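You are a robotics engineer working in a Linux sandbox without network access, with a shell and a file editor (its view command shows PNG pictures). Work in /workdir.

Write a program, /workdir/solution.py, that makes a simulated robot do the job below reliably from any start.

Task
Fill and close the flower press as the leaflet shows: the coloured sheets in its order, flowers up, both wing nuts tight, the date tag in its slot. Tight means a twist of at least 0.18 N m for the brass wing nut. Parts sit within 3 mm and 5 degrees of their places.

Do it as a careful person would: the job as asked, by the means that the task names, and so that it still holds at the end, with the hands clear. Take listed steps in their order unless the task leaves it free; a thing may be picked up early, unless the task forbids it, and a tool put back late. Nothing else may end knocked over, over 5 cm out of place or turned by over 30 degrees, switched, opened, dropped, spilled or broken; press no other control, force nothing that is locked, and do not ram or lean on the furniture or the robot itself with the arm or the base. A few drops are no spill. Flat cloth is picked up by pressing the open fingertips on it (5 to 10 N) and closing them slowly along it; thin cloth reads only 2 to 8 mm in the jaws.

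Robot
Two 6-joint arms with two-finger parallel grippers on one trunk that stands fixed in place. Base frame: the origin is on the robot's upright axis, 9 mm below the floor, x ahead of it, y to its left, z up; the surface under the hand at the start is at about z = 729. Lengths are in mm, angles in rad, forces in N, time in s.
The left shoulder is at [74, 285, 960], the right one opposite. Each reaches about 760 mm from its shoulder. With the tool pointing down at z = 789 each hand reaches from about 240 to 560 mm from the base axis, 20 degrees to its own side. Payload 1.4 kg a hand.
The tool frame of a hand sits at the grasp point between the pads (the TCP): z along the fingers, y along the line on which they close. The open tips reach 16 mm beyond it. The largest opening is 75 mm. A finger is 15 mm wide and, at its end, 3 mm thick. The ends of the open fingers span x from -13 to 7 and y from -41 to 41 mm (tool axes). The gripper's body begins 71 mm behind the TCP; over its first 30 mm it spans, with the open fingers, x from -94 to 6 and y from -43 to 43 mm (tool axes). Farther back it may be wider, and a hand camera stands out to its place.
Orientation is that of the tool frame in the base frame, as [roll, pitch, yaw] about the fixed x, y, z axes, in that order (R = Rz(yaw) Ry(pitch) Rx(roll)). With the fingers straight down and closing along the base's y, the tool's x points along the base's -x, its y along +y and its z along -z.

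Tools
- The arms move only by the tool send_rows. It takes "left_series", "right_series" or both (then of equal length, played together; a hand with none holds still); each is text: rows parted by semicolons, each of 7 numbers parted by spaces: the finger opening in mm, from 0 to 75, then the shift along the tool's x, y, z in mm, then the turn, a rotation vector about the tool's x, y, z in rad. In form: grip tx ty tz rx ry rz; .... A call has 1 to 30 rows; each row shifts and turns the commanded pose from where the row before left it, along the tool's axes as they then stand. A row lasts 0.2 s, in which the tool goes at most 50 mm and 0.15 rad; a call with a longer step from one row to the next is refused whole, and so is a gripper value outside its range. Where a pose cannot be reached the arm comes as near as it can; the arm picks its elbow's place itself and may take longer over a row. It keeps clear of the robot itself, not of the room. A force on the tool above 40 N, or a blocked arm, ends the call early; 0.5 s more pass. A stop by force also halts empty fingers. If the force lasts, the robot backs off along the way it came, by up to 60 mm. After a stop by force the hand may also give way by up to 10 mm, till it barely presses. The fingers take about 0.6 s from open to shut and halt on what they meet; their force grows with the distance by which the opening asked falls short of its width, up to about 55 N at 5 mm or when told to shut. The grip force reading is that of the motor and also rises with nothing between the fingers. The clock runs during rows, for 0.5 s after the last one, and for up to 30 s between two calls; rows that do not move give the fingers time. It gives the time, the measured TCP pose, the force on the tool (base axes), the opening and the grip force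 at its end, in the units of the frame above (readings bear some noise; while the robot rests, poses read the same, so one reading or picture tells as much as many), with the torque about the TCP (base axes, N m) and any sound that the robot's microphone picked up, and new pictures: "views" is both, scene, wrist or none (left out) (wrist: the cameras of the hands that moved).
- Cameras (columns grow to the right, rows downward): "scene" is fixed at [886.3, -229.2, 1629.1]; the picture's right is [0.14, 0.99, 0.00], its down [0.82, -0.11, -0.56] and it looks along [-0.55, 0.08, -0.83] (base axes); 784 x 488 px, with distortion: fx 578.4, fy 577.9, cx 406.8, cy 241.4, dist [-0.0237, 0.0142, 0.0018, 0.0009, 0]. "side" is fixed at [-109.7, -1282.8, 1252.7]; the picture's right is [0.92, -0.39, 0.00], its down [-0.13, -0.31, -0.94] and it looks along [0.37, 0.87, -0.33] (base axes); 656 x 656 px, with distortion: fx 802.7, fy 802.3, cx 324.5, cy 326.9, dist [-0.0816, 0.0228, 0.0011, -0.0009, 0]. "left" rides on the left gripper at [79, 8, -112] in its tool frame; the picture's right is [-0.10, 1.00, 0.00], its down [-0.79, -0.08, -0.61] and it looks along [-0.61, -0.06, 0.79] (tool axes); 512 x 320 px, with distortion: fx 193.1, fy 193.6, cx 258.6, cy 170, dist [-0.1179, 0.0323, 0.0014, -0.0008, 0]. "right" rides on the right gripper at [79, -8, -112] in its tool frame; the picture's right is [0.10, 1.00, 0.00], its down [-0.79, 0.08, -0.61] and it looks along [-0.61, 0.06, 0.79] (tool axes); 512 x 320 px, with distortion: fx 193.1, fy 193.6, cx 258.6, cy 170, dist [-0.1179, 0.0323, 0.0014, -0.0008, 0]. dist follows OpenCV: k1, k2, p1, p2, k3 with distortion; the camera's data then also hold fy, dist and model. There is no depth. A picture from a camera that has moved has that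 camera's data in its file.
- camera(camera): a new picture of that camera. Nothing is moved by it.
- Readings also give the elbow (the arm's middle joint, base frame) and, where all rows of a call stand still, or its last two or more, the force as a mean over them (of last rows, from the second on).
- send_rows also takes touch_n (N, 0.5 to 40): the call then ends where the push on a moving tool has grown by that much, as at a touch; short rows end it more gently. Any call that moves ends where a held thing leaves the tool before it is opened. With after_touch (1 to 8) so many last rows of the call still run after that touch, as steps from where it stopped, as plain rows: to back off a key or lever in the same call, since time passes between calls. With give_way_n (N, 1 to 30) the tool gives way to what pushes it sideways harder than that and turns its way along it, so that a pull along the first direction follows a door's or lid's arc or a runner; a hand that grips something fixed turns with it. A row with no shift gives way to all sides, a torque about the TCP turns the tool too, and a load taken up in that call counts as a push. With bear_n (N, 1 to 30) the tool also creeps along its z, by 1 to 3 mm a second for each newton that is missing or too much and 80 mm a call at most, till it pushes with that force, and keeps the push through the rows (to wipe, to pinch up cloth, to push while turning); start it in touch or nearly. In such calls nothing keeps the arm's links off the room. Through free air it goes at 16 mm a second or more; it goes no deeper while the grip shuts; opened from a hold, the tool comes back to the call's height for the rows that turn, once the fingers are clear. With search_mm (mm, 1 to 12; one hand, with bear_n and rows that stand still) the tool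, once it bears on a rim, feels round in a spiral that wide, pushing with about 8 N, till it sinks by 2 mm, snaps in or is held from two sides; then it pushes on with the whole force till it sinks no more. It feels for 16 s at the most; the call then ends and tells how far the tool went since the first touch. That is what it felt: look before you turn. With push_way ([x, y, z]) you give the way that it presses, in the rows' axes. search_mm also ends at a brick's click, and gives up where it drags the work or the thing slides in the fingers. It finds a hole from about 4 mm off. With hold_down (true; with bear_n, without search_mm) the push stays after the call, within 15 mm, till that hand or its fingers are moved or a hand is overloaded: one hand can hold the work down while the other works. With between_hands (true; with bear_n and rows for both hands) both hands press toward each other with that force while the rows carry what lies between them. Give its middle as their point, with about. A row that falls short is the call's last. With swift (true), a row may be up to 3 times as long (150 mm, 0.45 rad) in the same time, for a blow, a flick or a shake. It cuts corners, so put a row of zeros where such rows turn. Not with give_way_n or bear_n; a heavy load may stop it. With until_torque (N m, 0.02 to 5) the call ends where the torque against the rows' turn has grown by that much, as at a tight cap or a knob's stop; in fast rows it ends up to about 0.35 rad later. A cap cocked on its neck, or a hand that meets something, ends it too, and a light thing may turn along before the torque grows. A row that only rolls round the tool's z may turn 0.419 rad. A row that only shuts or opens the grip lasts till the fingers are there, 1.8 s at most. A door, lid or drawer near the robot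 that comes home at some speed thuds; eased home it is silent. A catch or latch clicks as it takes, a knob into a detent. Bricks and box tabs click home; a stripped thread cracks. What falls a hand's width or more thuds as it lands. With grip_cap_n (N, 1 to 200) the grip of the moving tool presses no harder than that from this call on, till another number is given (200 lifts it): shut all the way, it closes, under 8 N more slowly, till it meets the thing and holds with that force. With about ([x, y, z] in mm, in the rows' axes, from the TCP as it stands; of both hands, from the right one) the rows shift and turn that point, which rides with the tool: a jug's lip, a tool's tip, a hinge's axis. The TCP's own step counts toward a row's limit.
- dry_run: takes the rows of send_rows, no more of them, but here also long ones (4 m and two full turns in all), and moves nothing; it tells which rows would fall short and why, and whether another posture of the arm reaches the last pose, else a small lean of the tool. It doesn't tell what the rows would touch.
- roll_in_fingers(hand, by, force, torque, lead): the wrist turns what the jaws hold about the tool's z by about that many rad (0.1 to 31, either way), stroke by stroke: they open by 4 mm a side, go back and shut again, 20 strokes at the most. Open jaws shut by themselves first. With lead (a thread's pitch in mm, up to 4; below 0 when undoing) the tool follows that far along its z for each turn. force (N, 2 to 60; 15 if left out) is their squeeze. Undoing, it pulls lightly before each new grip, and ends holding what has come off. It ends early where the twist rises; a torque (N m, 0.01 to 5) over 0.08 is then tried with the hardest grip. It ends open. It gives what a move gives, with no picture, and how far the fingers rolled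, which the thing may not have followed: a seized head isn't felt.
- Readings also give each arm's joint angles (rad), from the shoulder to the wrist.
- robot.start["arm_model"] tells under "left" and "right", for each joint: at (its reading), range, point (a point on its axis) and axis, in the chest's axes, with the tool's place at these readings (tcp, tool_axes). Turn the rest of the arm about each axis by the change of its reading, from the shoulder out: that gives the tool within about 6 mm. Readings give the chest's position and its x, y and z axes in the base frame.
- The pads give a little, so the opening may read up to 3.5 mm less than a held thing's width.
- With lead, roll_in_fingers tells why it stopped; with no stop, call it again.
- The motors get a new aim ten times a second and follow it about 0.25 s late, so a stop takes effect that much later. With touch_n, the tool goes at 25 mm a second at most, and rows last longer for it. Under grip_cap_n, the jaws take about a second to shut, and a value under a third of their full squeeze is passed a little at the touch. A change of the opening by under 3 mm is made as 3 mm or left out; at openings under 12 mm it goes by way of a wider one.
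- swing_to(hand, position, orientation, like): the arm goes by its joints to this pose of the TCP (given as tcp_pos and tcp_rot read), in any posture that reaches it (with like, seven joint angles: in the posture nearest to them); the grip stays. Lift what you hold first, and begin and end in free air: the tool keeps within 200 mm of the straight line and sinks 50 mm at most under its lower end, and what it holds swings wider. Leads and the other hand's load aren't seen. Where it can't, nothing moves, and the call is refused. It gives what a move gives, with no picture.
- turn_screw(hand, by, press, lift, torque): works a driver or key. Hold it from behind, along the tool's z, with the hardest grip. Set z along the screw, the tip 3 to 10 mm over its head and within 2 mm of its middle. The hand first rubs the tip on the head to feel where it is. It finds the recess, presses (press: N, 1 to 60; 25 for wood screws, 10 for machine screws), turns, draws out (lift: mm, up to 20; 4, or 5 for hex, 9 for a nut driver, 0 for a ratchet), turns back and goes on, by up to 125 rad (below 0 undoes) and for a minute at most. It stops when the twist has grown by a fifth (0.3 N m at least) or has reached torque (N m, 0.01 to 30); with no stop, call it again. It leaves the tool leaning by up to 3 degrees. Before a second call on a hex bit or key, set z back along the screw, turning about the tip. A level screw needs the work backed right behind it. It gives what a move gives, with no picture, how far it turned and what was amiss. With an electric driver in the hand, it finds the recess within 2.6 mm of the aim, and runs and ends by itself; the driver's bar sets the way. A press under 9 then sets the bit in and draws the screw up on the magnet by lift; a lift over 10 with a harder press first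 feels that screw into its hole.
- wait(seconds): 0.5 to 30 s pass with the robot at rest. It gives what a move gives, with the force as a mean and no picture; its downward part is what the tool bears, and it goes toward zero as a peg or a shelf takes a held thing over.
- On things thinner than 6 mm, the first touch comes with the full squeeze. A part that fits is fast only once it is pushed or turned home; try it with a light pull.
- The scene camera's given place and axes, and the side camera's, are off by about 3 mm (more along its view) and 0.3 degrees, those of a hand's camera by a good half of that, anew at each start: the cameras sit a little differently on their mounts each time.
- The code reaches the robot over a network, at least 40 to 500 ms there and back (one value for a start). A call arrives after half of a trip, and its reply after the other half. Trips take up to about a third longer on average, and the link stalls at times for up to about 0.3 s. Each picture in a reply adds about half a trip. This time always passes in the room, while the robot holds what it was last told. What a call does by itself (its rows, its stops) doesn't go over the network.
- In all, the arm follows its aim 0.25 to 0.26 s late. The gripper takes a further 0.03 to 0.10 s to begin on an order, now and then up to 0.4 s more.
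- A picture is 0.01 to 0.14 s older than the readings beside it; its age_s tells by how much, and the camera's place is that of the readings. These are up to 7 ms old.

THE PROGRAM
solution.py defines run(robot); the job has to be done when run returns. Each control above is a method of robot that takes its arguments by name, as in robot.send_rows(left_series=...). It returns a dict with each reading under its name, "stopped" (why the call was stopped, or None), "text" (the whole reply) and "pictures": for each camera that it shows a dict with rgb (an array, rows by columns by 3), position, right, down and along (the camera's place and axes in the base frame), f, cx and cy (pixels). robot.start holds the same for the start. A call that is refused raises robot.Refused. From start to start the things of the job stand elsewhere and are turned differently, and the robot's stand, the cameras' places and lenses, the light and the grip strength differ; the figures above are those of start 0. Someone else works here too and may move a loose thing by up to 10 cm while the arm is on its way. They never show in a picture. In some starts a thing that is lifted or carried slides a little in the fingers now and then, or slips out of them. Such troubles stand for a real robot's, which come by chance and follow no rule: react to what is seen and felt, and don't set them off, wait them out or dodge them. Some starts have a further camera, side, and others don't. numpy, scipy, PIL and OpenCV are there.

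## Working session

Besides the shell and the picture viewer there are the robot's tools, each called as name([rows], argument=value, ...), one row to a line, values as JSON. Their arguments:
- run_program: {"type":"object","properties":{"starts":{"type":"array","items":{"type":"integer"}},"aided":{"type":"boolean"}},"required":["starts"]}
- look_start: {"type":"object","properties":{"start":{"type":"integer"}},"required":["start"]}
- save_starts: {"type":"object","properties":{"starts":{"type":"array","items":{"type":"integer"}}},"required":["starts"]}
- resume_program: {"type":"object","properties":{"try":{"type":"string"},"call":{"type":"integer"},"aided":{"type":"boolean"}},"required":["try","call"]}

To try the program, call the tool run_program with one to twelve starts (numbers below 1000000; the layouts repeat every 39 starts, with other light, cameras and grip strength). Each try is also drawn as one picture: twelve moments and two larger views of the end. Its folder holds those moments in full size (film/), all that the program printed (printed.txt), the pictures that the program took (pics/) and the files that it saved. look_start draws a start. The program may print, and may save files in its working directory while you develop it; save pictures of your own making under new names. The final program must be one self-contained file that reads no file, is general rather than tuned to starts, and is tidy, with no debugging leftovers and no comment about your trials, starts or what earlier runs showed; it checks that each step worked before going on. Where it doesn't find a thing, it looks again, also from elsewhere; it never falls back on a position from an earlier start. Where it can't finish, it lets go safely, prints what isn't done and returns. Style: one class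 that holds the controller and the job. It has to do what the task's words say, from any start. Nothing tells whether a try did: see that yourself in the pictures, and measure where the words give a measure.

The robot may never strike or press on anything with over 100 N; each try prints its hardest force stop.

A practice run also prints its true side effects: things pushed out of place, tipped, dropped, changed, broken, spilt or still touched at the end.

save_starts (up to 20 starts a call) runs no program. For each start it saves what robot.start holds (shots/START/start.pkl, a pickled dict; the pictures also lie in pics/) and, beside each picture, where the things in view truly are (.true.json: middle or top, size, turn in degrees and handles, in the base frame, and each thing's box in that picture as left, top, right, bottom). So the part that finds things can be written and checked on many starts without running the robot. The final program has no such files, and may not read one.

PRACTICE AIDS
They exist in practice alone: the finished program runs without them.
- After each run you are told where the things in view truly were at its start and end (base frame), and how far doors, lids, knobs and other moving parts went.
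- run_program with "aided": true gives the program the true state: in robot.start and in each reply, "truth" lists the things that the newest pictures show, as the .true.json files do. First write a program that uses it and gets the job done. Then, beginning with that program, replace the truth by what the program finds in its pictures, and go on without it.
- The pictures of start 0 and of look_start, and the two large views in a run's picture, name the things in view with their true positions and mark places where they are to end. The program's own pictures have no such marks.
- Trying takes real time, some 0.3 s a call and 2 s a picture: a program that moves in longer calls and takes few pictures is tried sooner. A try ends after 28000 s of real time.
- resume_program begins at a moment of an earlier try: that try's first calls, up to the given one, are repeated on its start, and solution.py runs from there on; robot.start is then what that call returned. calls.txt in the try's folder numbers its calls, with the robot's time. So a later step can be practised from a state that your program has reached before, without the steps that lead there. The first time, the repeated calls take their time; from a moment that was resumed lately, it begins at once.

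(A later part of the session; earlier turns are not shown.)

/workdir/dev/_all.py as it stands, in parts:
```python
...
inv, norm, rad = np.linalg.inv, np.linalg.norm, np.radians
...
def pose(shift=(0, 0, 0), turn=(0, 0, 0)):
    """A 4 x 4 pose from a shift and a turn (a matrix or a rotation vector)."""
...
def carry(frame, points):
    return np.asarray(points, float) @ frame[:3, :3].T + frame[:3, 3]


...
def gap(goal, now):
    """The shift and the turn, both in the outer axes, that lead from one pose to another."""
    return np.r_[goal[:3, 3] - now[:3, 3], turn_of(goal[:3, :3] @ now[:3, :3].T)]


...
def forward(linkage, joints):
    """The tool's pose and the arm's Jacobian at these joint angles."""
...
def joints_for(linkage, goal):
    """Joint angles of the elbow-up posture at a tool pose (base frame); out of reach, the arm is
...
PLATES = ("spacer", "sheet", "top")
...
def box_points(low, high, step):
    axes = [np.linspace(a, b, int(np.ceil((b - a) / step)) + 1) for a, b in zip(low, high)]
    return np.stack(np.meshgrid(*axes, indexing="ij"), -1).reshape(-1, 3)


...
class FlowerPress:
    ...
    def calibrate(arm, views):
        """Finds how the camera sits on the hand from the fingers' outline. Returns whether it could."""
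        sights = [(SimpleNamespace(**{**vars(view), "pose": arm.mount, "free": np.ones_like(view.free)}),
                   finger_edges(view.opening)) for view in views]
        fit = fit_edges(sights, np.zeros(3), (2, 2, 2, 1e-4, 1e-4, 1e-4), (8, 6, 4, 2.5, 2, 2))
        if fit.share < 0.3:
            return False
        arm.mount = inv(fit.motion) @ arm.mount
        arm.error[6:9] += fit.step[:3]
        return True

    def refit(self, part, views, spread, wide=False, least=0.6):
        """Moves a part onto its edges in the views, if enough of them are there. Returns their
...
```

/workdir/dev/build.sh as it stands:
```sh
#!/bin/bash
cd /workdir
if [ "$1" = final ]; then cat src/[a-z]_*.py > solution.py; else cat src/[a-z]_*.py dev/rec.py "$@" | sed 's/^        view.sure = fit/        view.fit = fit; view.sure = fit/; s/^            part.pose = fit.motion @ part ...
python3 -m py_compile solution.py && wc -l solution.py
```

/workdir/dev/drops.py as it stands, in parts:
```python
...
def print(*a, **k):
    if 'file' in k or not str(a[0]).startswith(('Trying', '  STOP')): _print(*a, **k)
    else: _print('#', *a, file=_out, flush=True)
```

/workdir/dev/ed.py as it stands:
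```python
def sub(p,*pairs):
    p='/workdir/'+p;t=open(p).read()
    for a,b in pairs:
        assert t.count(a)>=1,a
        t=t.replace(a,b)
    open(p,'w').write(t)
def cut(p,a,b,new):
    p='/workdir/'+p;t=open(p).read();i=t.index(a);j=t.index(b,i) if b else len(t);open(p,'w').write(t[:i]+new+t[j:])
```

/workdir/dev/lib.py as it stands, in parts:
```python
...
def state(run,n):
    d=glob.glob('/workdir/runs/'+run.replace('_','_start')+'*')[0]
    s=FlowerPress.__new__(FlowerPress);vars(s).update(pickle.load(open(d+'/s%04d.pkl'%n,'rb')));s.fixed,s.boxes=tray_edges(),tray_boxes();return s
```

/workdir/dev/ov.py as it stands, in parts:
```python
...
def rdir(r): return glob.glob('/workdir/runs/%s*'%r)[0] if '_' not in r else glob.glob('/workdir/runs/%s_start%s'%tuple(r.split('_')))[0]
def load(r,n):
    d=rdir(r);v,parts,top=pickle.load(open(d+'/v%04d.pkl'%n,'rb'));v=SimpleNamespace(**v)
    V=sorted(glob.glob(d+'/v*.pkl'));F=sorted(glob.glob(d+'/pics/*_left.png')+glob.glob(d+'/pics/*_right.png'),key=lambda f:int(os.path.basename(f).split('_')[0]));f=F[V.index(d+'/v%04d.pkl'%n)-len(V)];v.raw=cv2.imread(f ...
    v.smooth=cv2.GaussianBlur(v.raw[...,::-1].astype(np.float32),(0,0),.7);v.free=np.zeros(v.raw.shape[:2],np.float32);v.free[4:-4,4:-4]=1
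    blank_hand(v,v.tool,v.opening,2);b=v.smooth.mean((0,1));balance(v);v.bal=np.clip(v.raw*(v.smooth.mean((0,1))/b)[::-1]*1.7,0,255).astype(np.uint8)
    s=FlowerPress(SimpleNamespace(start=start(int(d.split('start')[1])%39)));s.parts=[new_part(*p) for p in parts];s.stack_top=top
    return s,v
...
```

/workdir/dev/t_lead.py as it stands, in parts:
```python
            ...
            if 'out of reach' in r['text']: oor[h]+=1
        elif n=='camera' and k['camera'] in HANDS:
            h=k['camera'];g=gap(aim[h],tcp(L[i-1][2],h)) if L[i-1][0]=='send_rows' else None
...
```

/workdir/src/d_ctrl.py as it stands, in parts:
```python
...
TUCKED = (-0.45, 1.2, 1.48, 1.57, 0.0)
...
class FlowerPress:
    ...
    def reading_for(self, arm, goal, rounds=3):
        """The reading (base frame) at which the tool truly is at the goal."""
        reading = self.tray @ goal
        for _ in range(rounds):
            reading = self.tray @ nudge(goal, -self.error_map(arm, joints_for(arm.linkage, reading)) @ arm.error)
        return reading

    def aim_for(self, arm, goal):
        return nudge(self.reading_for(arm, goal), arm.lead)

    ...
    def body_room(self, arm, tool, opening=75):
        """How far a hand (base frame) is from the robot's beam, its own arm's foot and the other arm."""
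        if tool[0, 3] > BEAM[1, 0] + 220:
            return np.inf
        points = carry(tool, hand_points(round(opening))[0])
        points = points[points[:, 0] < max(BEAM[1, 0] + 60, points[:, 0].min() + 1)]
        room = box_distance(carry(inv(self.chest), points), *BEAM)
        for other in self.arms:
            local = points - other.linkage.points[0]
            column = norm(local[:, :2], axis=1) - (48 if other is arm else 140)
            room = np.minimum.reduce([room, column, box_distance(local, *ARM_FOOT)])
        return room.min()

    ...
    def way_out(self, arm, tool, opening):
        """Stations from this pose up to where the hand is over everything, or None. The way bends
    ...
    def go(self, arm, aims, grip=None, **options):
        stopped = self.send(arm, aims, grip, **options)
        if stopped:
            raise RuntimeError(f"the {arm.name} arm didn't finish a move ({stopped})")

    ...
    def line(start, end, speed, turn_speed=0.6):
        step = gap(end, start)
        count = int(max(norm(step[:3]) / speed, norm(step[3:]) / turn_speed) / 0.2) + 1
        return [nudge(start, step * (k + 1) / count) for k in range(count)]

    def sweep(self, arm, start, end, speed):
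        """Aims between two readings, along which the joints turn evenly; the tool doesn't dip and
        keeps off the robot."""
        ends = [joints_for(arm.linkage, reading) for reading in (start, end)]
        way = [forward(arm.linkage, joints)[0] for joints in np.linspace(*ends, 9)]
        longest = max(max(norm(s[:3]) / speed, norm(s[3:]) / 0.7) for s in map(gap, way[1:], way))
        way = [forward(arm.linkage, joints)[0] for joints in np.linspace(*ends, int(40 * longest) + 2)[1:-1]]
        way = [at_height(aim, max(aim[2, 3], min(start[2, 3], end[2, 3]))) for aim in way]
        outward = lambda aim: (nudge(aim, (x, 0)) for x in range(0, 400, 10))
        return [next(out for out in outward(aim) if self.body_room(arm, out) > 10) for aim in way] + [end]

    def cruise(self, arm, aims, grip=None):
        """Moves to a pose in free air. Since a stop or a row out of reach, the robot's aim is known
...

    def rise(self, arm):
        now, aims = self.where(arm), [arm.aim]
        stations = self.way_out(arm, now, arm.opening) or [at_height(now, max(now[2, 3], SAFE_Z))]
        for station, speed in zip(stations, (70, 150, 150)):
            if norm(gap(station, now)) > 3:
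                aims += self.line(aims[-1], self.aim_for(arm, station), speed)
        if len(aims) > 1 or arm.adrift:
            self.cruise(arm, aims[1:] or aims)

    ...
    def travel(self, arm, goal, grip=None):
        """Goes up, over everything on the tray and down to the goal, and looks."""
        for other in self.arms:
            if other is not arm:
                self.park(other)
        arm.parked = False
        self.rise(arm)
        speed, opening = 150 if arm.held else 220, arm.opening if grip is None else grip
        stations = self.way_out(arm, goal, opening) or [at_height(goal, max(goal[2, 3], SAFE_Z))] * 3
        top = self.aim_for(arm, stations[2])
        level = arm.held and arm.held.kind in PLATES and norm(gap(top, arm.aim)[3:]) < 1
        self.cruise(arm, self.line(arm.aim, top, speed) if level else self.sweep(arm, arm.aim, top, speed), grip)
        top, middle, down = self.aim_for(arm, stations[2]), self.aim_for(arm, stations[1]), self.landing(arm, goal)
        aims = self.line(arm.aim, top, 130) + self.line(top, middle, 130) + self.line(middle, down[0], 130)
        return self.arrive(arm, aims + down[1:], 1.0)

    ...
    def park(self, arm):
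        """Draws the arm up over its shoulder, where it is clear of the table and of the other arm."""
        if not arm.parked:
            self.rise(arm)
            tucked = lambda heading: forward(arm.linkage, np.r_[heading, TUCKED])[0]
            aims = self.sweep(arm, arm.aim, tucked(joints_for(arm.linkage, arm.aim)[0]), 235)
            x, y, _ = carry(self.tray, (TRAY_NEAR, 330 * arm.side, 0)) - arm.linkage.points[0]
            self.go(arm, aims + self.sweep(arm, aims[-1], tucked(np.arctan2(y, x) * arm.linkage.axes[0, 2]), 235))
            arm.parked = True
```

```bash
cd /workdir/dev && cat plans.sh; cat lib.py | head -20; cp -r ../src src_049; cat > /tmp/e.py <<'E'
from ed import *
sub('src/d_ctrl.py',
("(48 if other is arm else 140)", "(64 if other is arm else 140)"),
('''    def sweep(self, arm, start, end, speed):
        """Aims between two readings, along which the joints turn evenly; the tool doesn't dip and
        keeps off the robot."""
''', '''    def sweep(self, arm, start, end, speed, berth):
        """Aims between two readings, along which the joints turn evenly; the tool doesn't dip and
        keeps off the robot by the berth."""
'''),
("if self.body_room(arm, out) > 10)", "if self.body_room(arm, out) > berth)"),
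("""    def rise(self, arm):
""", '''    def cross(self, arm, end, speed, grip=None):
        """Sweeps to an aim, and again with a wider berth if the arm falls short. A plate is kept level."""
        level = arm.held and arm.held.kind in PLATES and norm(gap(end, arm.aim)[3:]) < 1
        for berth in (10, 30, 60):
            aims = self.line(arm.aim, end, speed) if level else self.sweep(arm, arm.aim, end, speed, berth)
            self.cruise(arm, aims, grip)
            short, level = gap(end, arm.aim), False
            if norm(short[:3]) < 25 and norm(short[3:]) < 0.2:
                return
        raise RuntimeError(f"the {arm.name} arm finds no way past the robot")

    def rise(self, arm):
'''),
("""        top = self.aim_for(arm, stations[2])
        level = arm.held and arm.held.kind in PLATES and norm(gap(top, arm.aim)[3:]) < 1
        self.cruise(arm, self.line(arm.aim, top, speed) if level else self.sweep(arm, arm.aim, top, speed), grip)
""", """        self.cross(arm, self.aim_for(arm, stations[2]), speed, grip)
"""),
("""            tucked = lambda heading: forward(arm.linkage, np.r_[heading, TUCKED])[0]
            aims = self.sweep(arm, arm.aim, tucked(joints_for(arm.linkage, arm.aim)[0]), 235)
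""", ""),
("""            self.go(arm, aims + self.sweep(arm, aims[-1], tucked(np.arctan2(y, x) * arm.linkage.axes[0, 2]), 235))
""", """            for heading in (arm.joints[0], np.arctan2(y, x) * arm.linkage.axes[0, 2]):
                self.cross(arm, forward(arm.linkage, np.r_[heading, TUCKED])[0], 235)
"""),
)
E
PYTHONPATH=. python3 /tmp/e.py; sed -n 208,315p ../src/d_ctrl.py
```

```text
#!/bin/bash
cd /workdir/dev; (python3 t_plan.py $(seq 0 2 38) > /tmp/p0.txt & python3 t_plan.py $(seq 1 2 38) > /tmp/p1.txt; wait); sort -n /tmp/p0.txt /tmp/p1.txt | sed -E 's/ [0-9]+s / /' | grep '[a-zA-Z]'
import glob,pickle,json,sys,os
_src=''.join(open(f).read() for f in sorted(glob.glob('/workdir/src/[a-y]_*.py'))).replace('part.pose = fit.motion @ part.pose','part.pose = fit.motion @ part.pose; part.fit = fit');open('/workdir/dev/_all.py','w').write(_src)
exec(compile(_src,'/workdir/dev/_all.py','exec'))
np.set_printoptions(precision=2,suppress=True,linewidth=200)
def tcp(r,h): return pose(r[h+'_tcp_pos'],Rotation.from_euler('xyz',r[h+'_tcp_rot']).as_matrix())
def start(s): return pickle.load(open(f'/workdir/shots/{s}/start.pkl','rb'))
def chains(st): return {h:arm_linkage(st['arm_model'][h],pose(st['chest position'],np.transpose(st['chest axes']))) for h in HANDS}
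TRAYS=pickle.load(open('/workdir/dev/trays.pkl','rb'))
def g6(a,b=np.eye(4)):
    d=gap(a,b); d[3:]=np.degrees(d[3:]); return d
def state(run,n):
    d=glob.glob('/workdir/runs/'+run.replace('_','_start')+'*')[0]
    s=FlowerPress.__new__(FlowerPress);vars(s).update(pickle.load(open(d+'/s%04d.pkl'%n,'rb')));s.fixed,s.boxes=tray_edges(),tray_boxes();return s
        return [nudge(start, step * (k + 1) / count) for k in range(count)]

    def sweep(self, arm, start, end, speed, berth):
        """Aims between two readings, along which the joints turn evenly; the tool doesn't dip and
        keeps off the robot by the berth."""
        ends = [joints_for(arm.linkage, reading) for reading in (start, end)]
        way = [forward(arm.linkage, joints)[0] for joints in np.linspace(*ends, 9)]
        longest = max(max(norm(s[:3]) / speed, norm(s[3:]) / 0.7) for s in map(gap, way[1:], way))
        way = [forward(arm.linkage, joints)[0] for joints in np.linspace(*ends, int(40 * longest) + 2)[1:-1]]
        way = [at_height(aim, max(aim[2, 3], min(start[2, 3], end[2, 3]))) for aim in way]
        outward = lambda aim: (nudge(aim, (x, 0)) for x in range(0, 400, 10))
        return [next(out for out in outward(aim) if self.body_room(arm, out) > berth) for aim in way] + [end]

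    def cruise(self, arm, aims, grip=None):
        """Moves to a pose in free air. Since a stop or a row out of reach, the robot's aim is known
        only roughly, which would spoil a long move; a swing to where the hand is sets it exactly."""
        self.go(arm, aims, grip)
        if arm.adrift and "out of reach" not in self.reply["text"] and self.margin(arm, self.where(arm)) > 0:
            position, orientation, joints = (list(map(float, self.reply[f"{arm.name}_{key}"]))
                                             for key in ("tcp_pos", "tcp_rot", "joint angles"))
            with suppress(self.robot.Refused):
                self.reply = self.robot.swing_to(hand=arm.name, position=position, orientation=orientation, like=joints)
                arm.aim, arm.lead, arm.adrift = arm.read, np.zeros(6), False
                self.take_readings(arm)

    def cross(self, arm, end, speed, grip=None):
        """Sweeps to an aim, and again with a wider berth if the arm falls short. A plate is kept level."""
        level = arm.held and arm.held.kind in PLATES and norm(gap(end, arm.aim)[3:]) < 1
        for berth in (10, 30, 60):
            aims = self.line(arm.aim, end, speed) if level else self.sweep(arm, arm.aim, end, speed, berth)
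            self.cruise(arm, aims, grip)
            short, level = gap(end, arm.aim), False
            if norm(short[:3]) < 25 and norm(short[3:]) < 0.2:
                return
        raise RuntimeError(f"the {arm.name} arm finds no way past the robot")

    def rise(self, arm):
        now, aims = self.where(arm), [arm.aim]
        stations = self.way_out(arm, now, arm.opening) or [at_height(now, max(now[2, 3], SAFE_Z))]
        for station, speed in zip(stations, (70, 150, 150)):
            if norm(gap(station, now)) > 3:
                aims += self.line(aims[-1], self.aim_for(arm, station), speed)
        if len(aims) > 1 or arm.adrift:
            self.cruise(arm, aims[1:] or aims)

    def landing(self, arm, goal):
        """Aims that come down on the goal with every joint turning the same way each time, so that
        friction and play leave the hand behind its aim by nearly the same amount: its lead."""
        aim = self.aim_for(arm, goal)
        joints, higher = (joints_for(arm.linkage, raised(aim, z)) for z in (0, 10))
        jacobian = forward(arm.linkage, joints)[1]
        above = (0, 0, 10, 0, 0, 0) + jacobian[:, 1] * np.clip(joints[1] - higher[1] - 0.024, -0.035, 0)
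        aside = nudge(aim, above + jacobian @ (0.016, 0, 0, 0, 0.02, 0.03))
        return [aside, aside] + [nudge(aim, k * above) for k in (0.85, 0.55, 0.3, 0.12, 0, 0, 0)]

    def arrive(self, arm, aims, gain):
        self.go(arm, aims)
        view = self.look(arm)
        arm.lead += gain * (gap(arm.aim, arm.read) - arm.lead)
        return view

    def land(self, arm, goal):
        """Comes down on a goal nearby and looks."""
        aims = self.landing(arm, goal)
        return self.arrive(arm, self.line(arm.aim, aims[0], 80)[:-1] + aims, 0.5)

    def travel(self, arm, goal, grip=None):
        """Goes up, over everything on the tray and down to the goal, and looks."""
        for other in self.arms:
            if other is not arm:
                self.park(other)
        arm.parked = False
        self.rise(arm)
        speed, opening = 150 if arm.held else 220, arm.opening if grip is None else grip
        stations = self.way_out(arm, goal, opening) or [at_height(goal, max(goal[2, 3], SAFE_Z))] * 3
        self.cross(arm, self.aim_for(arm, stations[2]), speed, grip)
        top, middle, down = self.aim_for(arm, stations[2]), self.aim_for(arm, stations[1]), self.landing(arm, goal)
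        aims = self.line(arm.aim, top, 130) + self.line(top, middle, 130) + self.line(middle, down[0], 130)
        return self.arrive(arm, aims + down[1:], 1.0)

    def shift(self, arm, step, speed=25, **options):
        """Moves the aim by a step in the tray's axes."""
        now = self.where(arm)
        end = nudge(arm.aim, gap(self.reading_for(arm, nudge(now, step)), self.reading_for(arm, now)))
        self.go(arm, self.line(arm.aim, end, speed) + [end] * 3, **options)

    def set_grip(self, arm, opening, force=200):
        """Opens or shuts the fingers and waits till they rest."""
        self.go(arm, [arm.aim] * (1 if opening else 3), opening, grip_cap_n=force)
        for _ in range(6):
            before, squeeze = arm.opening, self.reply[f"{arm.name}_grasp_force"]
            if abs(before - opening) < 2 or (not opening and squeeze > min(0.8 * force, 30)):
                break
            self.go(arm, [arm.aim] * 2)
            if abs(arm.opening - before) < 0.4:
                break

    def park(self, arm):
        """Draws the arm up over its shoulder, where it is clear of the table and of the other arm."""
        if not arm.parked:
            self.rise(arm)
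            x, y, _ = carry(self.tray, (TRAY_NEAR, 330 * arm.side, 0)) - arm.linkage.points[0]
            for heading in (arm.joints[0], np.arctan2(y, x) * arm.linkage.axes[0, 2]):
                self.cross(arm, forward(arm.linkage, np.r_[heading, TUCKED])[0], 235)
            arm.parked = True
```

```bash
cd /workdir/dev && cat > /tmp/e.py <<'E'
from ed import *
sub('src/d_ctrl.py',
('''        """Sweeps to an aim, and again with a wider berth if the arm falls short. A plate is kept level."""''',
 '''        """Sweeps to an aim, with a wider berth each time that the arm falls short; a plate is first
        carried straight and level. Returns whether the arm got there."""'''),
("""                return
        raise RuntimeError(f"the {arm.name} arm finds no way past the robot")
""", """                return True
        return False
"""),
("""        self.cross(arm, self.aim_for(arm, stations[2]), speed, grip)
""", """        if not self.cross(arm, self.aim_for(arm, stations[2]), speed, grip):
            raise RuntimeError(f"the {arm.name} arm finds no way past the robot")
"""),
("""                self.cross(arm, forward(arm.linkage, np.r_[heading, TUCKED])[0], 235)
            arm.parked = True
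""", """                arm.parked = self.cross(arm, forward(arm.linkage, np.r_[heading, TUCKED])[0], 235)
"""),
)
E
PYTHONPATH=. python3 /tmp/e.py; cat > t_sweep.py <<'E'
# joint margins and room to the upper arm along sweeps between logged top stations and the park pose
from ov import *
def cap(a,T):
    j=joints_for(a.linkage,T);L=a.linkage;F=np.eye(4);P=[]
    for ax,p,an in list(zip(L.axes,L.points,j-L.at))[:3]:
        P.append(carry(F,p));R=cv2.Rodrigues(ax*an)[0];F=F@pose(p-R@p,R)
    H=carry(T,box_points((70,-22,-138),(102,22,-104),8));u=P[2]-P[1];t=np.clip((H-P[1])@u/(u@u),0,1)
    lo,hi=L.limits.T
    return norm(H-P[1]-t[:,None]*u,axis=1).min(),min((j-lo).min(),(hi-j).min())
for r in sys.argv[1:]:
    d=rdir(r);S=sorted(glob.glob(d+'/s[0-9]*.pkl'));s=state(r,int(S[-1][-8:-4]));out=[]
    for a in s.arms:
        V=[pickle.load(open(f,'rb'))[0] for f in sorted(glob.glob(d+'/v*.pkl'))];T=[v['tool'] for v in V if v['arm']==a.name]
        T=[t for t,p in zip(T,[np.eye(4)]+T) if norm(gap(t,p)[:2])>30 or norm(gap(t,p)[3:])>.3]
        W=[s.way_out(a,t,60) for t in T];none=sum(w is None for w in W);tops=[s.reading_for(a,w[2]) for w in W if w]
        tk=lambda h:forward(a.linkage,np.r_[h,TUCKED])[0]
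        for name,pairs in(('top',zip(tops,tops[1:])),('up',[(t,tk(joints_for(a.linkage,t)[0])) for t in tops]),('turn',[(tk(joints_for(a.linkage,t)[0]),tk(.1*a.side)) for t in tops]),('down',[(tk(.1*a.side),t) for t in tops])):
            A=np.array([cap(a,x) for p,q in pairs for x in s.sweep(a,p,q,220,10)]);out.append('%s %.0f %.2f'%(name,*A.min(0)))
        out.append('none %d |'%none)
    print(r,*out)
a=s.arms[1]
for j in([.086,-.087,2.426,.876,1.791,.213],[-.13,-.06,2.47,.75,1.54,-.06],[.15,-.16,2.47,.78,1.57,.15],[-.04,-.1,2.44,.82,1.57,.07]): print(cap(a,forward(a.linkage,np.array(j))[0])[0].round())
E
python3 t_sweep.py 049_5061 049_5063 049_5064 036_212 036_218 049_5078 041_5057; ./plans.sh > /tmp/new.txt; sed -i 's/(64 if other is arm/(48 if other is arm/' ../src/d_ctrl.py; ./plans.sh > /tmp/old.txt; sed -i 's/(48 if other is arm/(64 if other is arm/' ../src/d_ctrl.py; diff /tmp/old.txt /tmp/new.txt; wc -l /tmp/new.txt
```

```text
049_5061 top 133 0.43 up 122 0.06 turn 122 0.06 down 129 0.12 none 0 | top 55 0.20 up 79 0.06 turn 121 0.06 down 59 0.13 none 0 |
049_5063 top 122 0.08 up 120 0.06 turn 121 0.06 down 120 0.06 none 0 | top 63 0.16 up 78 0.06 turn 122 0.06 down 63 0.07 none 0 |
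049_5064 top 124 0.02 up 120 0.02 turn 121 0.06 down 120 0.02 none 0 | top 63 0.06 up 85 0.06 turn 121 0.06 down 65 0.06 none 0 |
036_212 top 60 0.04 up 81 0.05 turn 121 0.06 down 61 0.04 none 0 | top 139 0.17 up 121 0.06 turn 121 0.06 down 125 0.08 none 0 |
036_218 top 138 0.09 up 121 0.06 turn 121 0.06 down 124 0.06 none 0 | top 60 0.02 up 120 0.06 turn 121 0.06 down 113 0.02 none 1 |
049_5078 top 123 0.03 up 118 0.03 turn 121 0.06 down 118 0.03 none 0 | top 113 0.10 up 121 0.06 turn 121 0.06 down 123 0.07 none 0 |
041_5057 top 124 0.06 up 121 0.06 turn 121 0.06 down 121 0.06 none 0 | top 137 0.04 up 121 0.04 turn 121 0.06 down 123 0.04 none 0 |
39.0
44.0
39.0
43.0
32 /tmp/new.txt
```

```bash
cd /workdir && dev/build.sh dev/hook.py dev/drops.py && awk 'length>120' src/*.py; cd dev; sed -i "s/^        elif n=='camera' and/        elif n=='swing_to' and not isinstance(r,str): h=k['hand'];aim[h]=tcp(L[i-1][2],h);oor[h]=0;last[h]=np.zeros(6)\n&/" t_lead.py; python3 t_lead.py 049_start50[457] 049_start506[0234] | head -8; cat ../runs/049*/dbg.txt | grep '^# Try' | sort | uniq -c
```

```text
1992 solution.py
rot [0.01 0.02 0.03 0.04]
624 side [ 2.6  8.7 13.2 14.  14.2] z [-10.8 -10.4  -8.6  -5.5  -1.8   0.5   4.    8.    8.2]
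624 side [ 1.1  2.5  8.8 12.1 12.3] z [-10.2  -9.8  -7.7  -5.6  -0.6   1.2   2.6   3.5   4.2]
049_5078 759 r 53 [-9.4 10.3 -3. ] [-10.2   6.9  -3.7] [0.01 0.01 0.02]
049_5063 578 r 62 [-10.    5.8   0.3] [-10.6   5.4   1. ] [0.01 0.01 0.02]
049_5050 306 l 31 [-8.6 -0.9 -3.5] [-11.   -0.1  -1. ] [-0.01  0.03  0.01]
049_5063 748 r 122 [-8.3  6.3 -3.6] [-8.3  6.3 -3.6] [0.01 0.01 0.01]
049_5078 895 r 118 [-8.4  4.6 -3.5] [-8.4  4.6 -3.5] [0.01 0.01 0.01]
      1 # Trying again: the left arm didn't finish a move (stopped in row 5 (left hand): the held thing left the tool; the commanded pose is now the measured one).
      2 # Trying again: the nut doesn't go in.
      1 # Trying again: the pink sheet doesn't go in.
      8 # Trying again: the right hand doesn't settle over the yellow sheet.
      1 # Trying again: the spacer doesn't lie in the fingers as it should.
```

run_program(starts=[5061,5065,5066,5067,5068,5069,5100,5102])

```text
start 5061: the program ran to its end; ended at 2138 s after 952 calls; force stops 0; side effects: none; picture: runs/050_start5061/film.png
truly, at the start (base frame, mm): corrugated spacer middle [243.0, 159.0, 750.0], turned -94.0 degrees; daisy blotter sheet middle [388.0, -342.0, 749.0], turned -94.0 degrees; corrugated spacer middle [333.0, 153.0, 750.0], turned -94.0 degrees; violet blotter sheet middle [208.0, -329.0, 749.0], turned -94.0 degrees; corrugated spacer middle [423.0, 146.0, 750.0], turned -94.0 degrees; poppy blotter sheet middle [477.0, -349.0, 749.0], turned -94.0 degrees; corrugated spacer middle [512.0, 140.0, 750.0], turned -94.0 degrees; fern blotter sheet middle [298.0, -336.0, 749.0], turned -94.0 degrees; corrugated spacer middle [433.0, -100.0, 750.0], turned -94.0 degrees; flower press top middle [515.0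, -106.0, 754.0], turned -94.0 degrees; brass washer middle [240.0, -31.0, 749.0], turned -94.0 degrees; brass washer middle [232.0, -141.0, 749.0], turned -94.0 degrees; date tag middle [236.0, -86.0, 763.0], turned -94.0 degrees; brass wing nut middle [180.0, -210.0, 746.0], turned -33.0 degrees; brass wing nut middle [266.0, -92.0, 746.0], turned 171.0 degrees; flower press base middle [348.0, -94.0, 775.0], turned -94.0 degrees
truly, at the end (base frame, mm): corrugated spacer middle [348.0, -93.0, 754.0], turned -94.0 degrees; daisy blotter sheet middle [348.0, -94.0, 757.0], turned -94.0 degrees; corrugated spacer middle [348.0, -93.0, 760.0], turned -94.0 degrees; violet blotter sheet middle [349.0, -94.0, 763.0], turned -94.0 degrees; corrugated spacer middle [348.0, -93.0, 766.0], turned -94.0 degrees; poppy blotter sheet middle [348.0, -94.0, 769.0], turned -94.0 degrees; corrugated spacer middle [349.0, -94.0, 778.0], turned -94.0 degrees; fern blotter sheet middle [348.0, -94.0, 775.0], turned -94.0 degrees; corrugated spacer middle [348.0, -94.0, 772.0], turned -94.0 degrees; flower press top middle [349.0, -94.0, 786.0], turned -94.0 degrees; brass washer middle [354.0, -16.0, 793.0], turned -125.0 degrees; brass washer middle [344.0, -171.0, 793.0], turned -94.0 degrees; date tag middle [349.0, -94.0, 808.0], turned -94.0 degrees; brass wing nut middle [343.0, -171.0, 802.0], turned -37.0 degrees; brass wing nut middle [354.0, -15.0, 802.0], turned 135.0 degrees; badge press lever middle [309.0, 455.0, 1076.0], turned to -0.0 degrees (shut 0.0, open 70.0)
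truly, parts that move: badge press lever turns from 0 (shut) to 70 (open) degrees: -0 at the start, -0 to -0 on the way, -0 at the end
calls 952 real 3444 s, of it robot 3345 s

start 5065: the program ran to its end; ended at 1739 s after 908 calls; force stops 0; side effects: none; picture: runs/050_start5065/film.png
truly, at the start (base frame, mm): corrugated spacer middle [283.0, 227.0, 748.0], turned -85.0 degrees; daisy blotter sheet middle [506.0, -245.0, 747.0], turned -85.0 degrees; corrugated spacer middle [373.0, 235.0, 748.0], turned -85.0 degrees; violet blotter sheet middle [327.0, -261.0, 747.0], turned -85.0 degrees; corrugated spacer middle [463.0, 243.0, 748.0], turned -85.0 degrees; poppy blotter sheet middle [596.0, -237.0, 747.0], turned -85.0 degrees; corrugated spacer middle [552.0, 251.0, 748.0], turned -85.0 degrees; fern blotter sheet middle [417.0, -253.0, 747.0], turned -85.0 degrees; corrugated spacer middle [512.0, 2.0, 748.0], turned -85.0 degrees; flower press top middle [594.0, 9.0, 752.0], turned -85.0 degrees; brass washer middle [310.0, 39.0, 746.0], turned -85.0 degrees; brass washer middle [320.0, -71.0, 746.0], turned -85.0 degrees; date tag middle [315.0, -16.0, 761.0], turned -85.0 degrees; brass wing nut middle [224.0, 50.0, 732.0], turned 57.0 degrees; brass wing nut middle [246.0, -130.0, 734.0], turned 51.0 degrees; flower press base middle [428.0, -6.0, 773.0], turned -85.0 degrees
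truly, at the end (base frame, mm): corrugated spacer middle [427.0, -6.0, 752.0], turned -85.0 degrees; daisy blotter sheet middle [428.0, -5.0, 755.0], turned -85.0 degrees; corrugated spacer middle [427.0, -6.0, 758.0], turned -85.0 degrees; violet blotter sheet middle [427.0, -6.0, 761.0], turned -85.0 degrees; corrugated spacer middle [428.0, -6.0, 764.0], turned -85.0 degrees; poppy blotter sheet middle [428.0, -5.0, 767.0], turned -85.0 degrees; corrugated spacer middle [427.0, -5.0, 776.0], turned -85.0 degrees; fern blotter sheet middle [428.0, -5.0, 773.0], turned -85.0 degrees; corrugated spacer middle [428.0, -6.0, 770.0], turned -85.0 degrees; flower press top middle [427.0, -5.0, 784.0], turned -85.0 degrees; brass washer middle [421.0, 72.0, 791.0], turned -85.0 degrees; brass washer middle [434.0, -83.0, 791.0], turned -156.0 degrees; date tag middle [427.0, -5.0, 806.0], turned -85.0 degrees; brass wing nut middle [421.0, 72.0, 800.0], turned -96.0 degrees; brass wing nut middle [434.0, -83.0, 800.0], turned -3.0 degrees; badge press lever middle [301.0, 530.0, 1074.0], turned to -0.0 degrees (shut 0.0, open 70.0)
truly, parts that move: badge press lever turns from 0 (shut) to 70 (open) degrees: -0 at the start, -0 to -0 on the way, -0 at the end
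calls 908 real 2728 s, of it robot 2659 s

start 5066: the program ran to its end; ended at 1580 s after 811 calls; force stops 0; side effects: none; picture: runs/050_start5066/film.png
truly, at the start (base frame, mm): corrugated spacer middle [347.0, 120.0, 745.0], turned -97.0 degrees; daisy blotter sheet middle [468.0, -388.0, 744.0], turned -97.0 degrees; corrugated spacer middle [436.0, 109.0, 745.0], turned -97.0 degrees; violet blotter sheet middle [289.0, -367.0, 744.0], turned -97.0 degrees; corrugated spacer middle [526.0, 98.0, 745.0], turned -97.0 degrees; poppy blotter sheet middle [557.0, -399.0, 744.0], turned -97.0 degrees; corrugated spacer middle [615.0, 88.0, 745.0], turned -97.0 degrees; fern blotter sheet middle [378.0, -378.0, 744.0], turned -97.0 degrees; corrugated spacer middle [524.0, -148.0, 745.0], turned -97.0 degrees; flower press top middle [606.0, -158.0, 749.0], turned -97.0 degrees; brass washer middle [334.0, -70.0, 743.0], turned -97.0 degrees; brass washer middle [321.0, -180.0, 743.0], turned -97.0 degrees; date tag middle [328.0, -125.0, 758.0], turned -97.0 degrees; brass wing nut middle [373.0, -174.0, 740.0], turned -160.0 degrees; brass wing nut middle [354.0, -250.0, 740.0], turned -93.0 degrees; flower press base middle [440.0, -138.0, 770.0], turned -97.0 degrees
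truly, at the end (base frame, mm): corrugated spacer middle [439.0, -138.0, 749.0], turned -97.0 degrees; daisy blotter sheet middle [440.0, -138.0, 752.0], turned -97.0 degrees; corrugated spacer middle [440.0, -137.0, 755.0], turned -97.0 degrees; violet blotter sheet middle [439.0, -138.0, 757.0], turned -97.0 degrees; corrugated spacer middle [440.0, -139.0, 760.0], turned -97.0 degrees; poppy blotter sheet middle [441.0, -138.0, 763.0], turned -97.0 degrees; corrugated spacer middle [440.0, -137.0, 772.0], turned -97.0 degrees; fern blotter sheet middle [440.0, -138.0, 769.0], turned -97.0 degrees; corrugated spacer middle [440.0, -138.0, 766.0], turned 83.0 degrees; flower press top middle [440.0, -137.0, 780.0], turned -97.0 degrees; brass washer middle [450.0, -61.0, 788.0], turned -90.0 degrees; brass washer middle [431.0, -215.0, 788.0], turned -96.0 degrees; date tag middle [440.0, -137.0, 802.0], turned -97.0 degrees; brass wing nut middle [450.0, -60.0, 797.0], turned 161.0 degrees; brass wing nut middle [431.0, -215.0, 797.0], turned -131.0 degrees; badge press lever middle [427.0, 412.0, 1071.0], turned to -0.0 degrees (shut 0.0, open 70.0)
truly, parts that move: badge press lever turns from 0 (shut) to 70 (open) degrees: -0 at the start, -0 to -0 on the way, -0 at the end
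calls 811 real 2631 s, of it robot 2567 s

start 5067: the program ran to its end; ended at 1165 s after 558 calls; force stops 0; side effects: none; picture: runs/050_start5067/film.png
truly, at the start (base frame, mm): corrugated spacer middle [386.0, 101.0, 743.0], turned -97.0 degrees; daisy blotter sheet middle [508.0, -407.0, 742.0], turned -97.0 degrees; corrugated spacer middle [475.0, 90.0, 743.0], turned -97.0 degrees; violet blotter sheet middle [329.0, -386.0, 742.0], turned -97.0 degrees; corrugated spacer middle [564.0, 80.0, 743.0], turned -97.0 degrees; poppy blotter sheet middle [597.0, -417.0, 742.0], turned -97.0 degrees; corrugated spacer middle [654.0, 70.0, 743.0], turned -97.0 degrees; fern blotter sheet middle [418.0, -396.0, 742.0], turned -97.0 degrees; corrugated spacer middle [564.0, -167.0, 743.0], turned -97.0 degrees; flower press top middle [645.0, -176.0, 747.0], turned -97.0 degrees; brass washer middle [374.0, -89.0, 741.0], turned -97.0 degrees; brass washer middle [361.0, -198.0, 741.0], turned -97.0 degrees; date tag middle [367.0, -144.0, 756.0], turned -97.0 degrees; brass wing nut middle [605.0, -47.0, 738.0], turned -32.0 degrees; brass wing nut middle [332.0, -95.0, 738.0], turned -79.0 degrees; badge press ram middle [480.0, 392.0, 855.0], slid to -0.0 (shut 0.0, open 52.0)
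truly, at the end (base frame, mm): corrugated spacer middle [479.0, -157.0, 747.0], turned -97.0 degrees; daisy blotter sheet middle [480.0, -157.0, 750.0], turned -97.0 degrees; corrugated spacer middle [479.0, -157.0, 753.0], turned -97.0 degrees; violet blotter sheet middle [480.0, -157.0, 756.0], turned -97.0 degrees; corrugated spacer middle [479.0, -157.0, 758.0], turned -97.0 degrees; poppy blotter sheet middle [480.0, -156.0, 761.0], turned -97.0 degrees; corrugated spacer middle [654.0, 70.0, 743.0], turned -97.0 degrees; fern blotter sheet middle [488.0, -154.0, 792.0], turned -99.0 degrees; corrugated spacer middle [480.0, -157.0, 764.0], turned -97.0 degrees; flower press top middle [645.0, -176.0, 747.0], turned -97.0 degrees; brass washer middle [374.0, -89.0, 741.0], turned -97.0 degrees; brass washer middle [361.0, -198.0, 741.0], turned -97.0 degrees; date tag middle [367.0, -144.0, 756.0], turned -97.0 degrees; brass wing nut middle [605.0, -47.0, 738.0], turned -32.0 degrees; brass wing nut middle [332.0, -95.0, 738.0], turned -79.0 degrees; badge press lever middle [465.0, 394.0, 1069.0], turned to -0.0 degrees (shut 0.0, open 70.0)
truly, parts that move: badge press ram slides from 0 (shut) to 52 (open) mm: -0 at the start, -0 to -0 on the way, -0 at the end; badge press lever turns from 0 (shut) to 70 (open) degrees: -0 at the start, -0 to -0 on the way, -0 at the end
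Stopped: no hand can take the green sheet as it lies. Not done: green sheet, spacer, top, washer, washer, nut, nut, tag.
calls 558 real 1085 s, of it robot 1031 s

start 5068: the program ran to its end; ended at 2121 s after 949 calls; force stops 0; side effects: none; picture: runs/050_start5068/film.png
truly, at the start (base frame, mm): corrugated spacer middle [332.0, 231.0, 737.0], turned -94.0 degrees; daisy blotter sheet middle [481.0, -269.0, 736.0], turned -94.0 degrees; corrugated spacer middle [421.0, 226.0, 737.0], turned -94.0 degrees; violet blotter sheet middle [301.0, -258.0, 736.0], turned -94.0 degrees; corrugated spacer middle [511.0, 220.0, 737.0], turned -94.0 degrees; poppy blotter sheet middle [571.0, -274.0, 736.0], turned -94.0 degrees; corrugated spacer middle [601.0, 215.0, 737.0], turned -94.0 degrees; fern blotter sheet middle [391.0, -263.0, 736.0], turned -94.0 degrees; corrugated spacer middle [524.0, -26.0, 737.0], turned -94.0 degrees; flower press top middle [606.0, -31.0, 741.0], turned -94.0 degrees; brass washer middle [330.0, 41.0, 735.0], turned -94.0 degrees; brass washer middle [323.0, -69.0, 735.0], turned -94.0 degrees; date tag middle [326.0, -14.0, 750.0], turned -94.0 degrees; brass wing nut middle [262.0, -62.0, 732.0], turned 85.0 degrees; brass wing nut middle [433.0, -147.0, 732.0], turned 161.0 degrees; flower press base middle [439.0, -21.0, 762.0], turned -94.0 degrees
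truly, at the end (base frame, mm): corrugated spacer middle [439.0, -20.0, 741.0], turned -94.0 degrees; daisy blotter sheet middle [439.0, -21.0, 744.0], turned -94.0 degrees; corrugated spacer middle [439.0, -21.0, 747.0], turned -94.0 degrees; violet blotter sheet middle [440.0, -20.0, 750.0], turned -94.0 degrees; corrugated spacer middle [439.0, -21.0, 753.0], turned -94.0 degrees; poppy blotter sheet middle [440.0, -20.0, 756.0], turned -94.0 degrees; corrugated spacer middle [439.0, -21.0, 764.0], turned -94.0 degrees; fern blotter sheet middle [438.0, -21.0, 761.0], turned -94.0 degrees; corrugated spacer middle [440.0, -20.0, 758.0], turned -94.0 degrees; flower press top middle [438.0, -21.0, 772.0], turned -94.0 degrees; brass washer middle [444.0, 57.0, 780.0], turned -34.0 degrees; brass washer middle [433.0, -98.0, 780.0], turned -94.0 degrees; date tag middle [438.0, -20.0, 794.0], turned -94.0 degrees; brass wing nut middle [444.0, 57.0, 789.0], turned 102.0 degrees; brass wing nut middle [434.0, -98.0, 789.0], turned 79.0 degrees; badge press lever middle [395.0, 528.0, 1063.0], turned to -0.0 degrees (shut 0.0, open 70.0)
truly, parts that move: badge press lever turns from 0 (shut) to 70 (open) degrees: -0 at the start, -0 to -0 on the way, -0 at the end; badge press ram slides from 0 (shut) to 52 (open) mm: -0 at the start, -0 to -0 on the way, -0 at the end
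calls 949 real 3133 s, of it robot 3056 s

start 5069: the program ran to its end; ended at 1815 s after 897 calls; force stops 0; side effects: none; picture: runs/050_start5069/film.png
truly, at the start (base frame, mm): corrugated spacer middle [320.0, 244.0, 744.0], turned -90.0 degrees; daisy blotter sheet middle [502.0, -245.0, 743.0], turned -90.0 degrees; corrugated spacer middle [410.0, 244.0, 744.0], turned -90.0 degrees; violet blotter sheet middle [322.0, -246.0, 743.0], turned -90.0 degrees; corrugated spacer middle [500.0, 245.0, 744.0], turned -90.0 degrees; poppy blotter sheet middle [592.0, -245.0, 743.0], turned -90.0 degrees; corrugated spacer middle [590.0, 245.0, 744.0], turned -90.0 degrees; fern blotter sheet middle [412.0, -246.0, 743.0], turned -90.0 degrees; corrugated spacer middle [529.0, 0.0, 744.0], turned -90.0 degrees; flower press top middle [611.0, 0.0, 748.0], turned -90.0 degrees; brass washer middle [330.0, 54.0, 743.0], turned -90.0 degrees; brass washer middle [331.0, -56.0, 743.0], turned -90.0 degrees; date tag middle [331.0, -1.0, 757.0], turned -90.0 degrees; brass wing nut middle [247.0, 207.0, 728.0], turned -87.0 degrees; brass wing nut middle [524.0, 116.0, 740.0], turned 17.0 degrees; flower press base middle [444.0, 0.0, 769.0], turned -90.0 degrees
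truly, at the end (base frame, mm): corrugated spacer middle [444.0, 0.0, 748.0], turned -90.0 degrees; daisy blotter sheet middle [445.0, 0.0, 751.0], turned -90.0 degrees; corrugated spacer middle [444.0, 0.0, 754.0], turned -90.0 degrees; violet blotter sheet middle [443.0, -1.0, 757.0], turned -90.0 degrees; corrugated spacer middle [444.0, 0.0, 760.0], turned -90.0 degrees; poppy blotter sheet middle [445.0, 0.0, 763.0], turned -90.0 degrees; corrugated spacer middle [443.0, 0.0, 772.0], turned -90.0 degrees; fern blotter sheet middle [444.0, -1.0, 769.0], turned -90.0 degrees; corrugated spacer middle [445.0, -1.0, 766.0], turned -90.0 degrees; flower press top middle [444.0, -1.0, 780.0], turned -90.0 degrees; brass washer middle [444.0, 77.0, 787.0], turned -98.0 degrees; brass washer middle [444.0, -79.0, 787.0], turned -60.0 degrees; date tag middle [444.0, -1.0, 802.0], turned -90.0 degrees; brass wing nut middle [444.0, 78.0, 796.0], turned 80.0 degrees; brass wing nut middle [444.0, -78.0, 796.0], turned -8.0 degrees; badge press lever middle [363.0, 544.0, 1070.0], turned to -0.0 degrees (shut 0.0, open 70.0)
truly, parts that move: badge press lever turns from 0 (shut) to 70 (open) degrees: -0 at the start, -0 to -0 on the way, -0 at the end; badge press ram slides from 0 (shut) to 52 (open) mm: -0 at the start, -0 to -0 on the way, -0 at the end
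calls 897 real 2807 s, of it robot 2737 s

start 5100: the program ran to its end; ended at 1635 s after 832 calls; force stops 0; side effects: none; picture: runs/050_start5100/film.png
truly, at the start (base frame, mm): corrugated spacer middle [243.0, 159.0, 738.0], turned -94.0 degrees; daisy blotter sheet middle [388.0, -342.0, 737.0], turned -94.0 degrees; corrugated spacer middle [333.0, 153.0, 738.0], turned -94.0 degrees; violet blotter sheet middle [208.0, -329.0, 737.0], turned -94.0 degrees; corrugated spacer middle [423.0, 146.0, 738.0], turned -94.0 degrees; poppy blotter sheet middle [477.0, -349.0, 737.0], turned -94.0 degrees; corrugated spacer middle [512.0, 140.0, 738.0], turned -94.0 degrees; fern blotter sheet middle [298.0, -336.0, 737.0], turned -94.0 degrees; corrugated spacer middle [433.0, -100.0, 738.0], turned -94.0 degrees; flower press top middle [515.0, -106.0, 742.0], turned -94.0 degrees; brass washer middle [240.0, -31.0, 737.0], turned -94.0 degrees; brass washer middle [232.0, -141.0, 737.0], turned -94.0 degrees; date tag middle [236.0, -86.0, 751.0], turned -94.0 degrees; brass wing nut middle [180.0, -210.0, 734.0], turned -33.0 degrees; brass wing nut middle [266.0, -92.0, 734.0], turned 171.0 degrees; flower press base middle [348.0, -94.0, 763.0], turned -94.0 degrees
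truly, at the end (base frame, mm): corrugated spacer middle [348.0, -93.0, 742.0], turned -94.0 degrees; daisy blotter sheet middle [348.0, -94.0, 745.0], turned -94.0 degrees; corrugated spacer middle [349.0, -94.0, 748.0], turned -94.0 degrees; violet blotter sheet middle [349.0, -94.0, 751.0], turned -94.0 degrees; corrugated spacer middle [348.0, -93.0, 754.0], turned -94.0 degrees; poppy blotter sheet middle [349.0, -94.0, 757.0], turned -94.0 degrees; corrugated spacer middle [349.0, -94.0, 766.0], turned -95.0 degrees; fern blotter sheet middle [349.0, -93.0, 763.0], turned -94.0 degrees; corrugated spacer middle [348.0, -95.0, 760.0], turned -94.0 degrees; flower press top middle [349.0, -94.0, 774.0], turned -94.0 degrees; brass washer middle [355.0, -16.0, 781.0], turned -125.0 degrees; brass washer middle [343.0, -172.0, 781.0], turned -94.0 degrees; date tag middle [348.0, -95.0, 796.0], turned -94.0 degrees; brass wing nut middle [342.0, -171.0, 790.0], turned -44.0 degrees; brass wing nut middle [354.0, -16.0, 790.0], turned -79.0 degrees; badge press lever middle [309.0, 455.0, 1065.0], turned to -0.0 degrees (shut 0.0, open 70.0)
truly, parts that move: badge press lever turns from 0 (shut) to 70 (open) degrees: -0 at the start, -0 to -0 on the way, -0 at the end; badge press ram slides from 0 (shut) to 52 (open) mm: -0 at the start, -0 to -0 on the way, -0 at the end
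calls 832 real 2632 s, of it robot 2554 s

start 5102: the program ran to its end; ended at 1674 s after 893 calls; force stops 0; side effects: none; picture: runs/050_start5102/film.png
truly, at the start (base frame, mm): corrugated spacer middle [358.0, 258.0, 738.0], turned -96.0 degrees; daisy blotter sheet middle [482.0, -249.0, 737.0], turned -96.0 degrees; corrugated spacer middle [448.0, 248.0, 738.0], turned -96.0 degrees; violet blotter sheet middle [303.0, -228.0, 737.0], turned -96.0 degrees; corrugated spacer middle [537.0, 238.0, 738.0], turned -96.0 degrees; poppy blotter sheet middle [571.0, -259.0, 737.0], turned -96.0 degrees; corrugated spacer middle [627.0, 228.0, 738.0], turned -96.0 degrees; fern blotter sheet middle [392.0, -239.0, 737.0], turned -96.0 degrees; corrugated spacer middle [537.0, -9.0, 738.0], turned -96.0 degrees; flower press top middle [619.0, -18.0, 742.0], turned -96.0 degrees; brass washer middle [347.0, 69.0, 737.0], turned -96.0 degrees; brass washer middle [334.0, -41.0, 737.0], turned -96.0 degrees; date tag middle [340.0, 14.0, 751.0], turned -96.0 degrees; brass wing nut middle [305.0, 116.0, 734.0], turned -59.0 degrees; brass wing nut middle [283.0, 175.0, 725.0], turned -99.0 degrees; flower press base middle [453.0, 1.0, 763.0], turned -96.0 degrees
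truly, at the end (base frame, mm): corrugated spacer middle [453.0, 2.0, 742.0], turned -96.0 degrees; daisy blotter sheet middle [453.0, 1.0, 745.0], turned -97.0 degrees; corrugated spacer middle [453.0, 1.0, 748.0], turned -96.0 degrees; violet blotter sheet middle [453.0, 1.0, 751.0], turned -96.0 degrees; corrugated spacer middle [452.0, 1.0, 754.0], turned -97.0 degrees; poppy blotter sheet middle [452.0, 1.0, 757.0], turned -97.0 degrees; corrugated spacer middle [452.0, 2.0, 766.0], turned -97.0 degrees; fern blotter sheet middle [452.0, 0.0, 763.0], turned -97.0 degrees; corrugated spacer middle [452.0, 2.0, 760.0], turned -97.0 degrees; flower press top middle [452.0, 2.0, 774.0], turned -97.0 degrees; brass washer middle [461.0, 78.0, 781.0], turned -59.0 degrees; brass washer middle [443.0, -76.0, 781.0], turned -66.0 degrees; date tag middle [452.0, 2.0, 796.0], turned -97.0 degrees; brass wing nut middle [444.0, -77.0, 790.0], turned -112.0 degrees; brass wing nut middle [462.0, 78.0, 790.0], turned -82.0 degrees; badge press lever middle [437.0, 551.0, 1064.0], turned to -0.0 degrees (shut 0.0, open 70.0)
truly, parts that move: badge press lever turns from 0 (shut) to 70 (open) degrees: -0 at the start, -0 to -0 on the way, -0 at the end
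calls 893 real 2893 s, of it robot 2827 s
```

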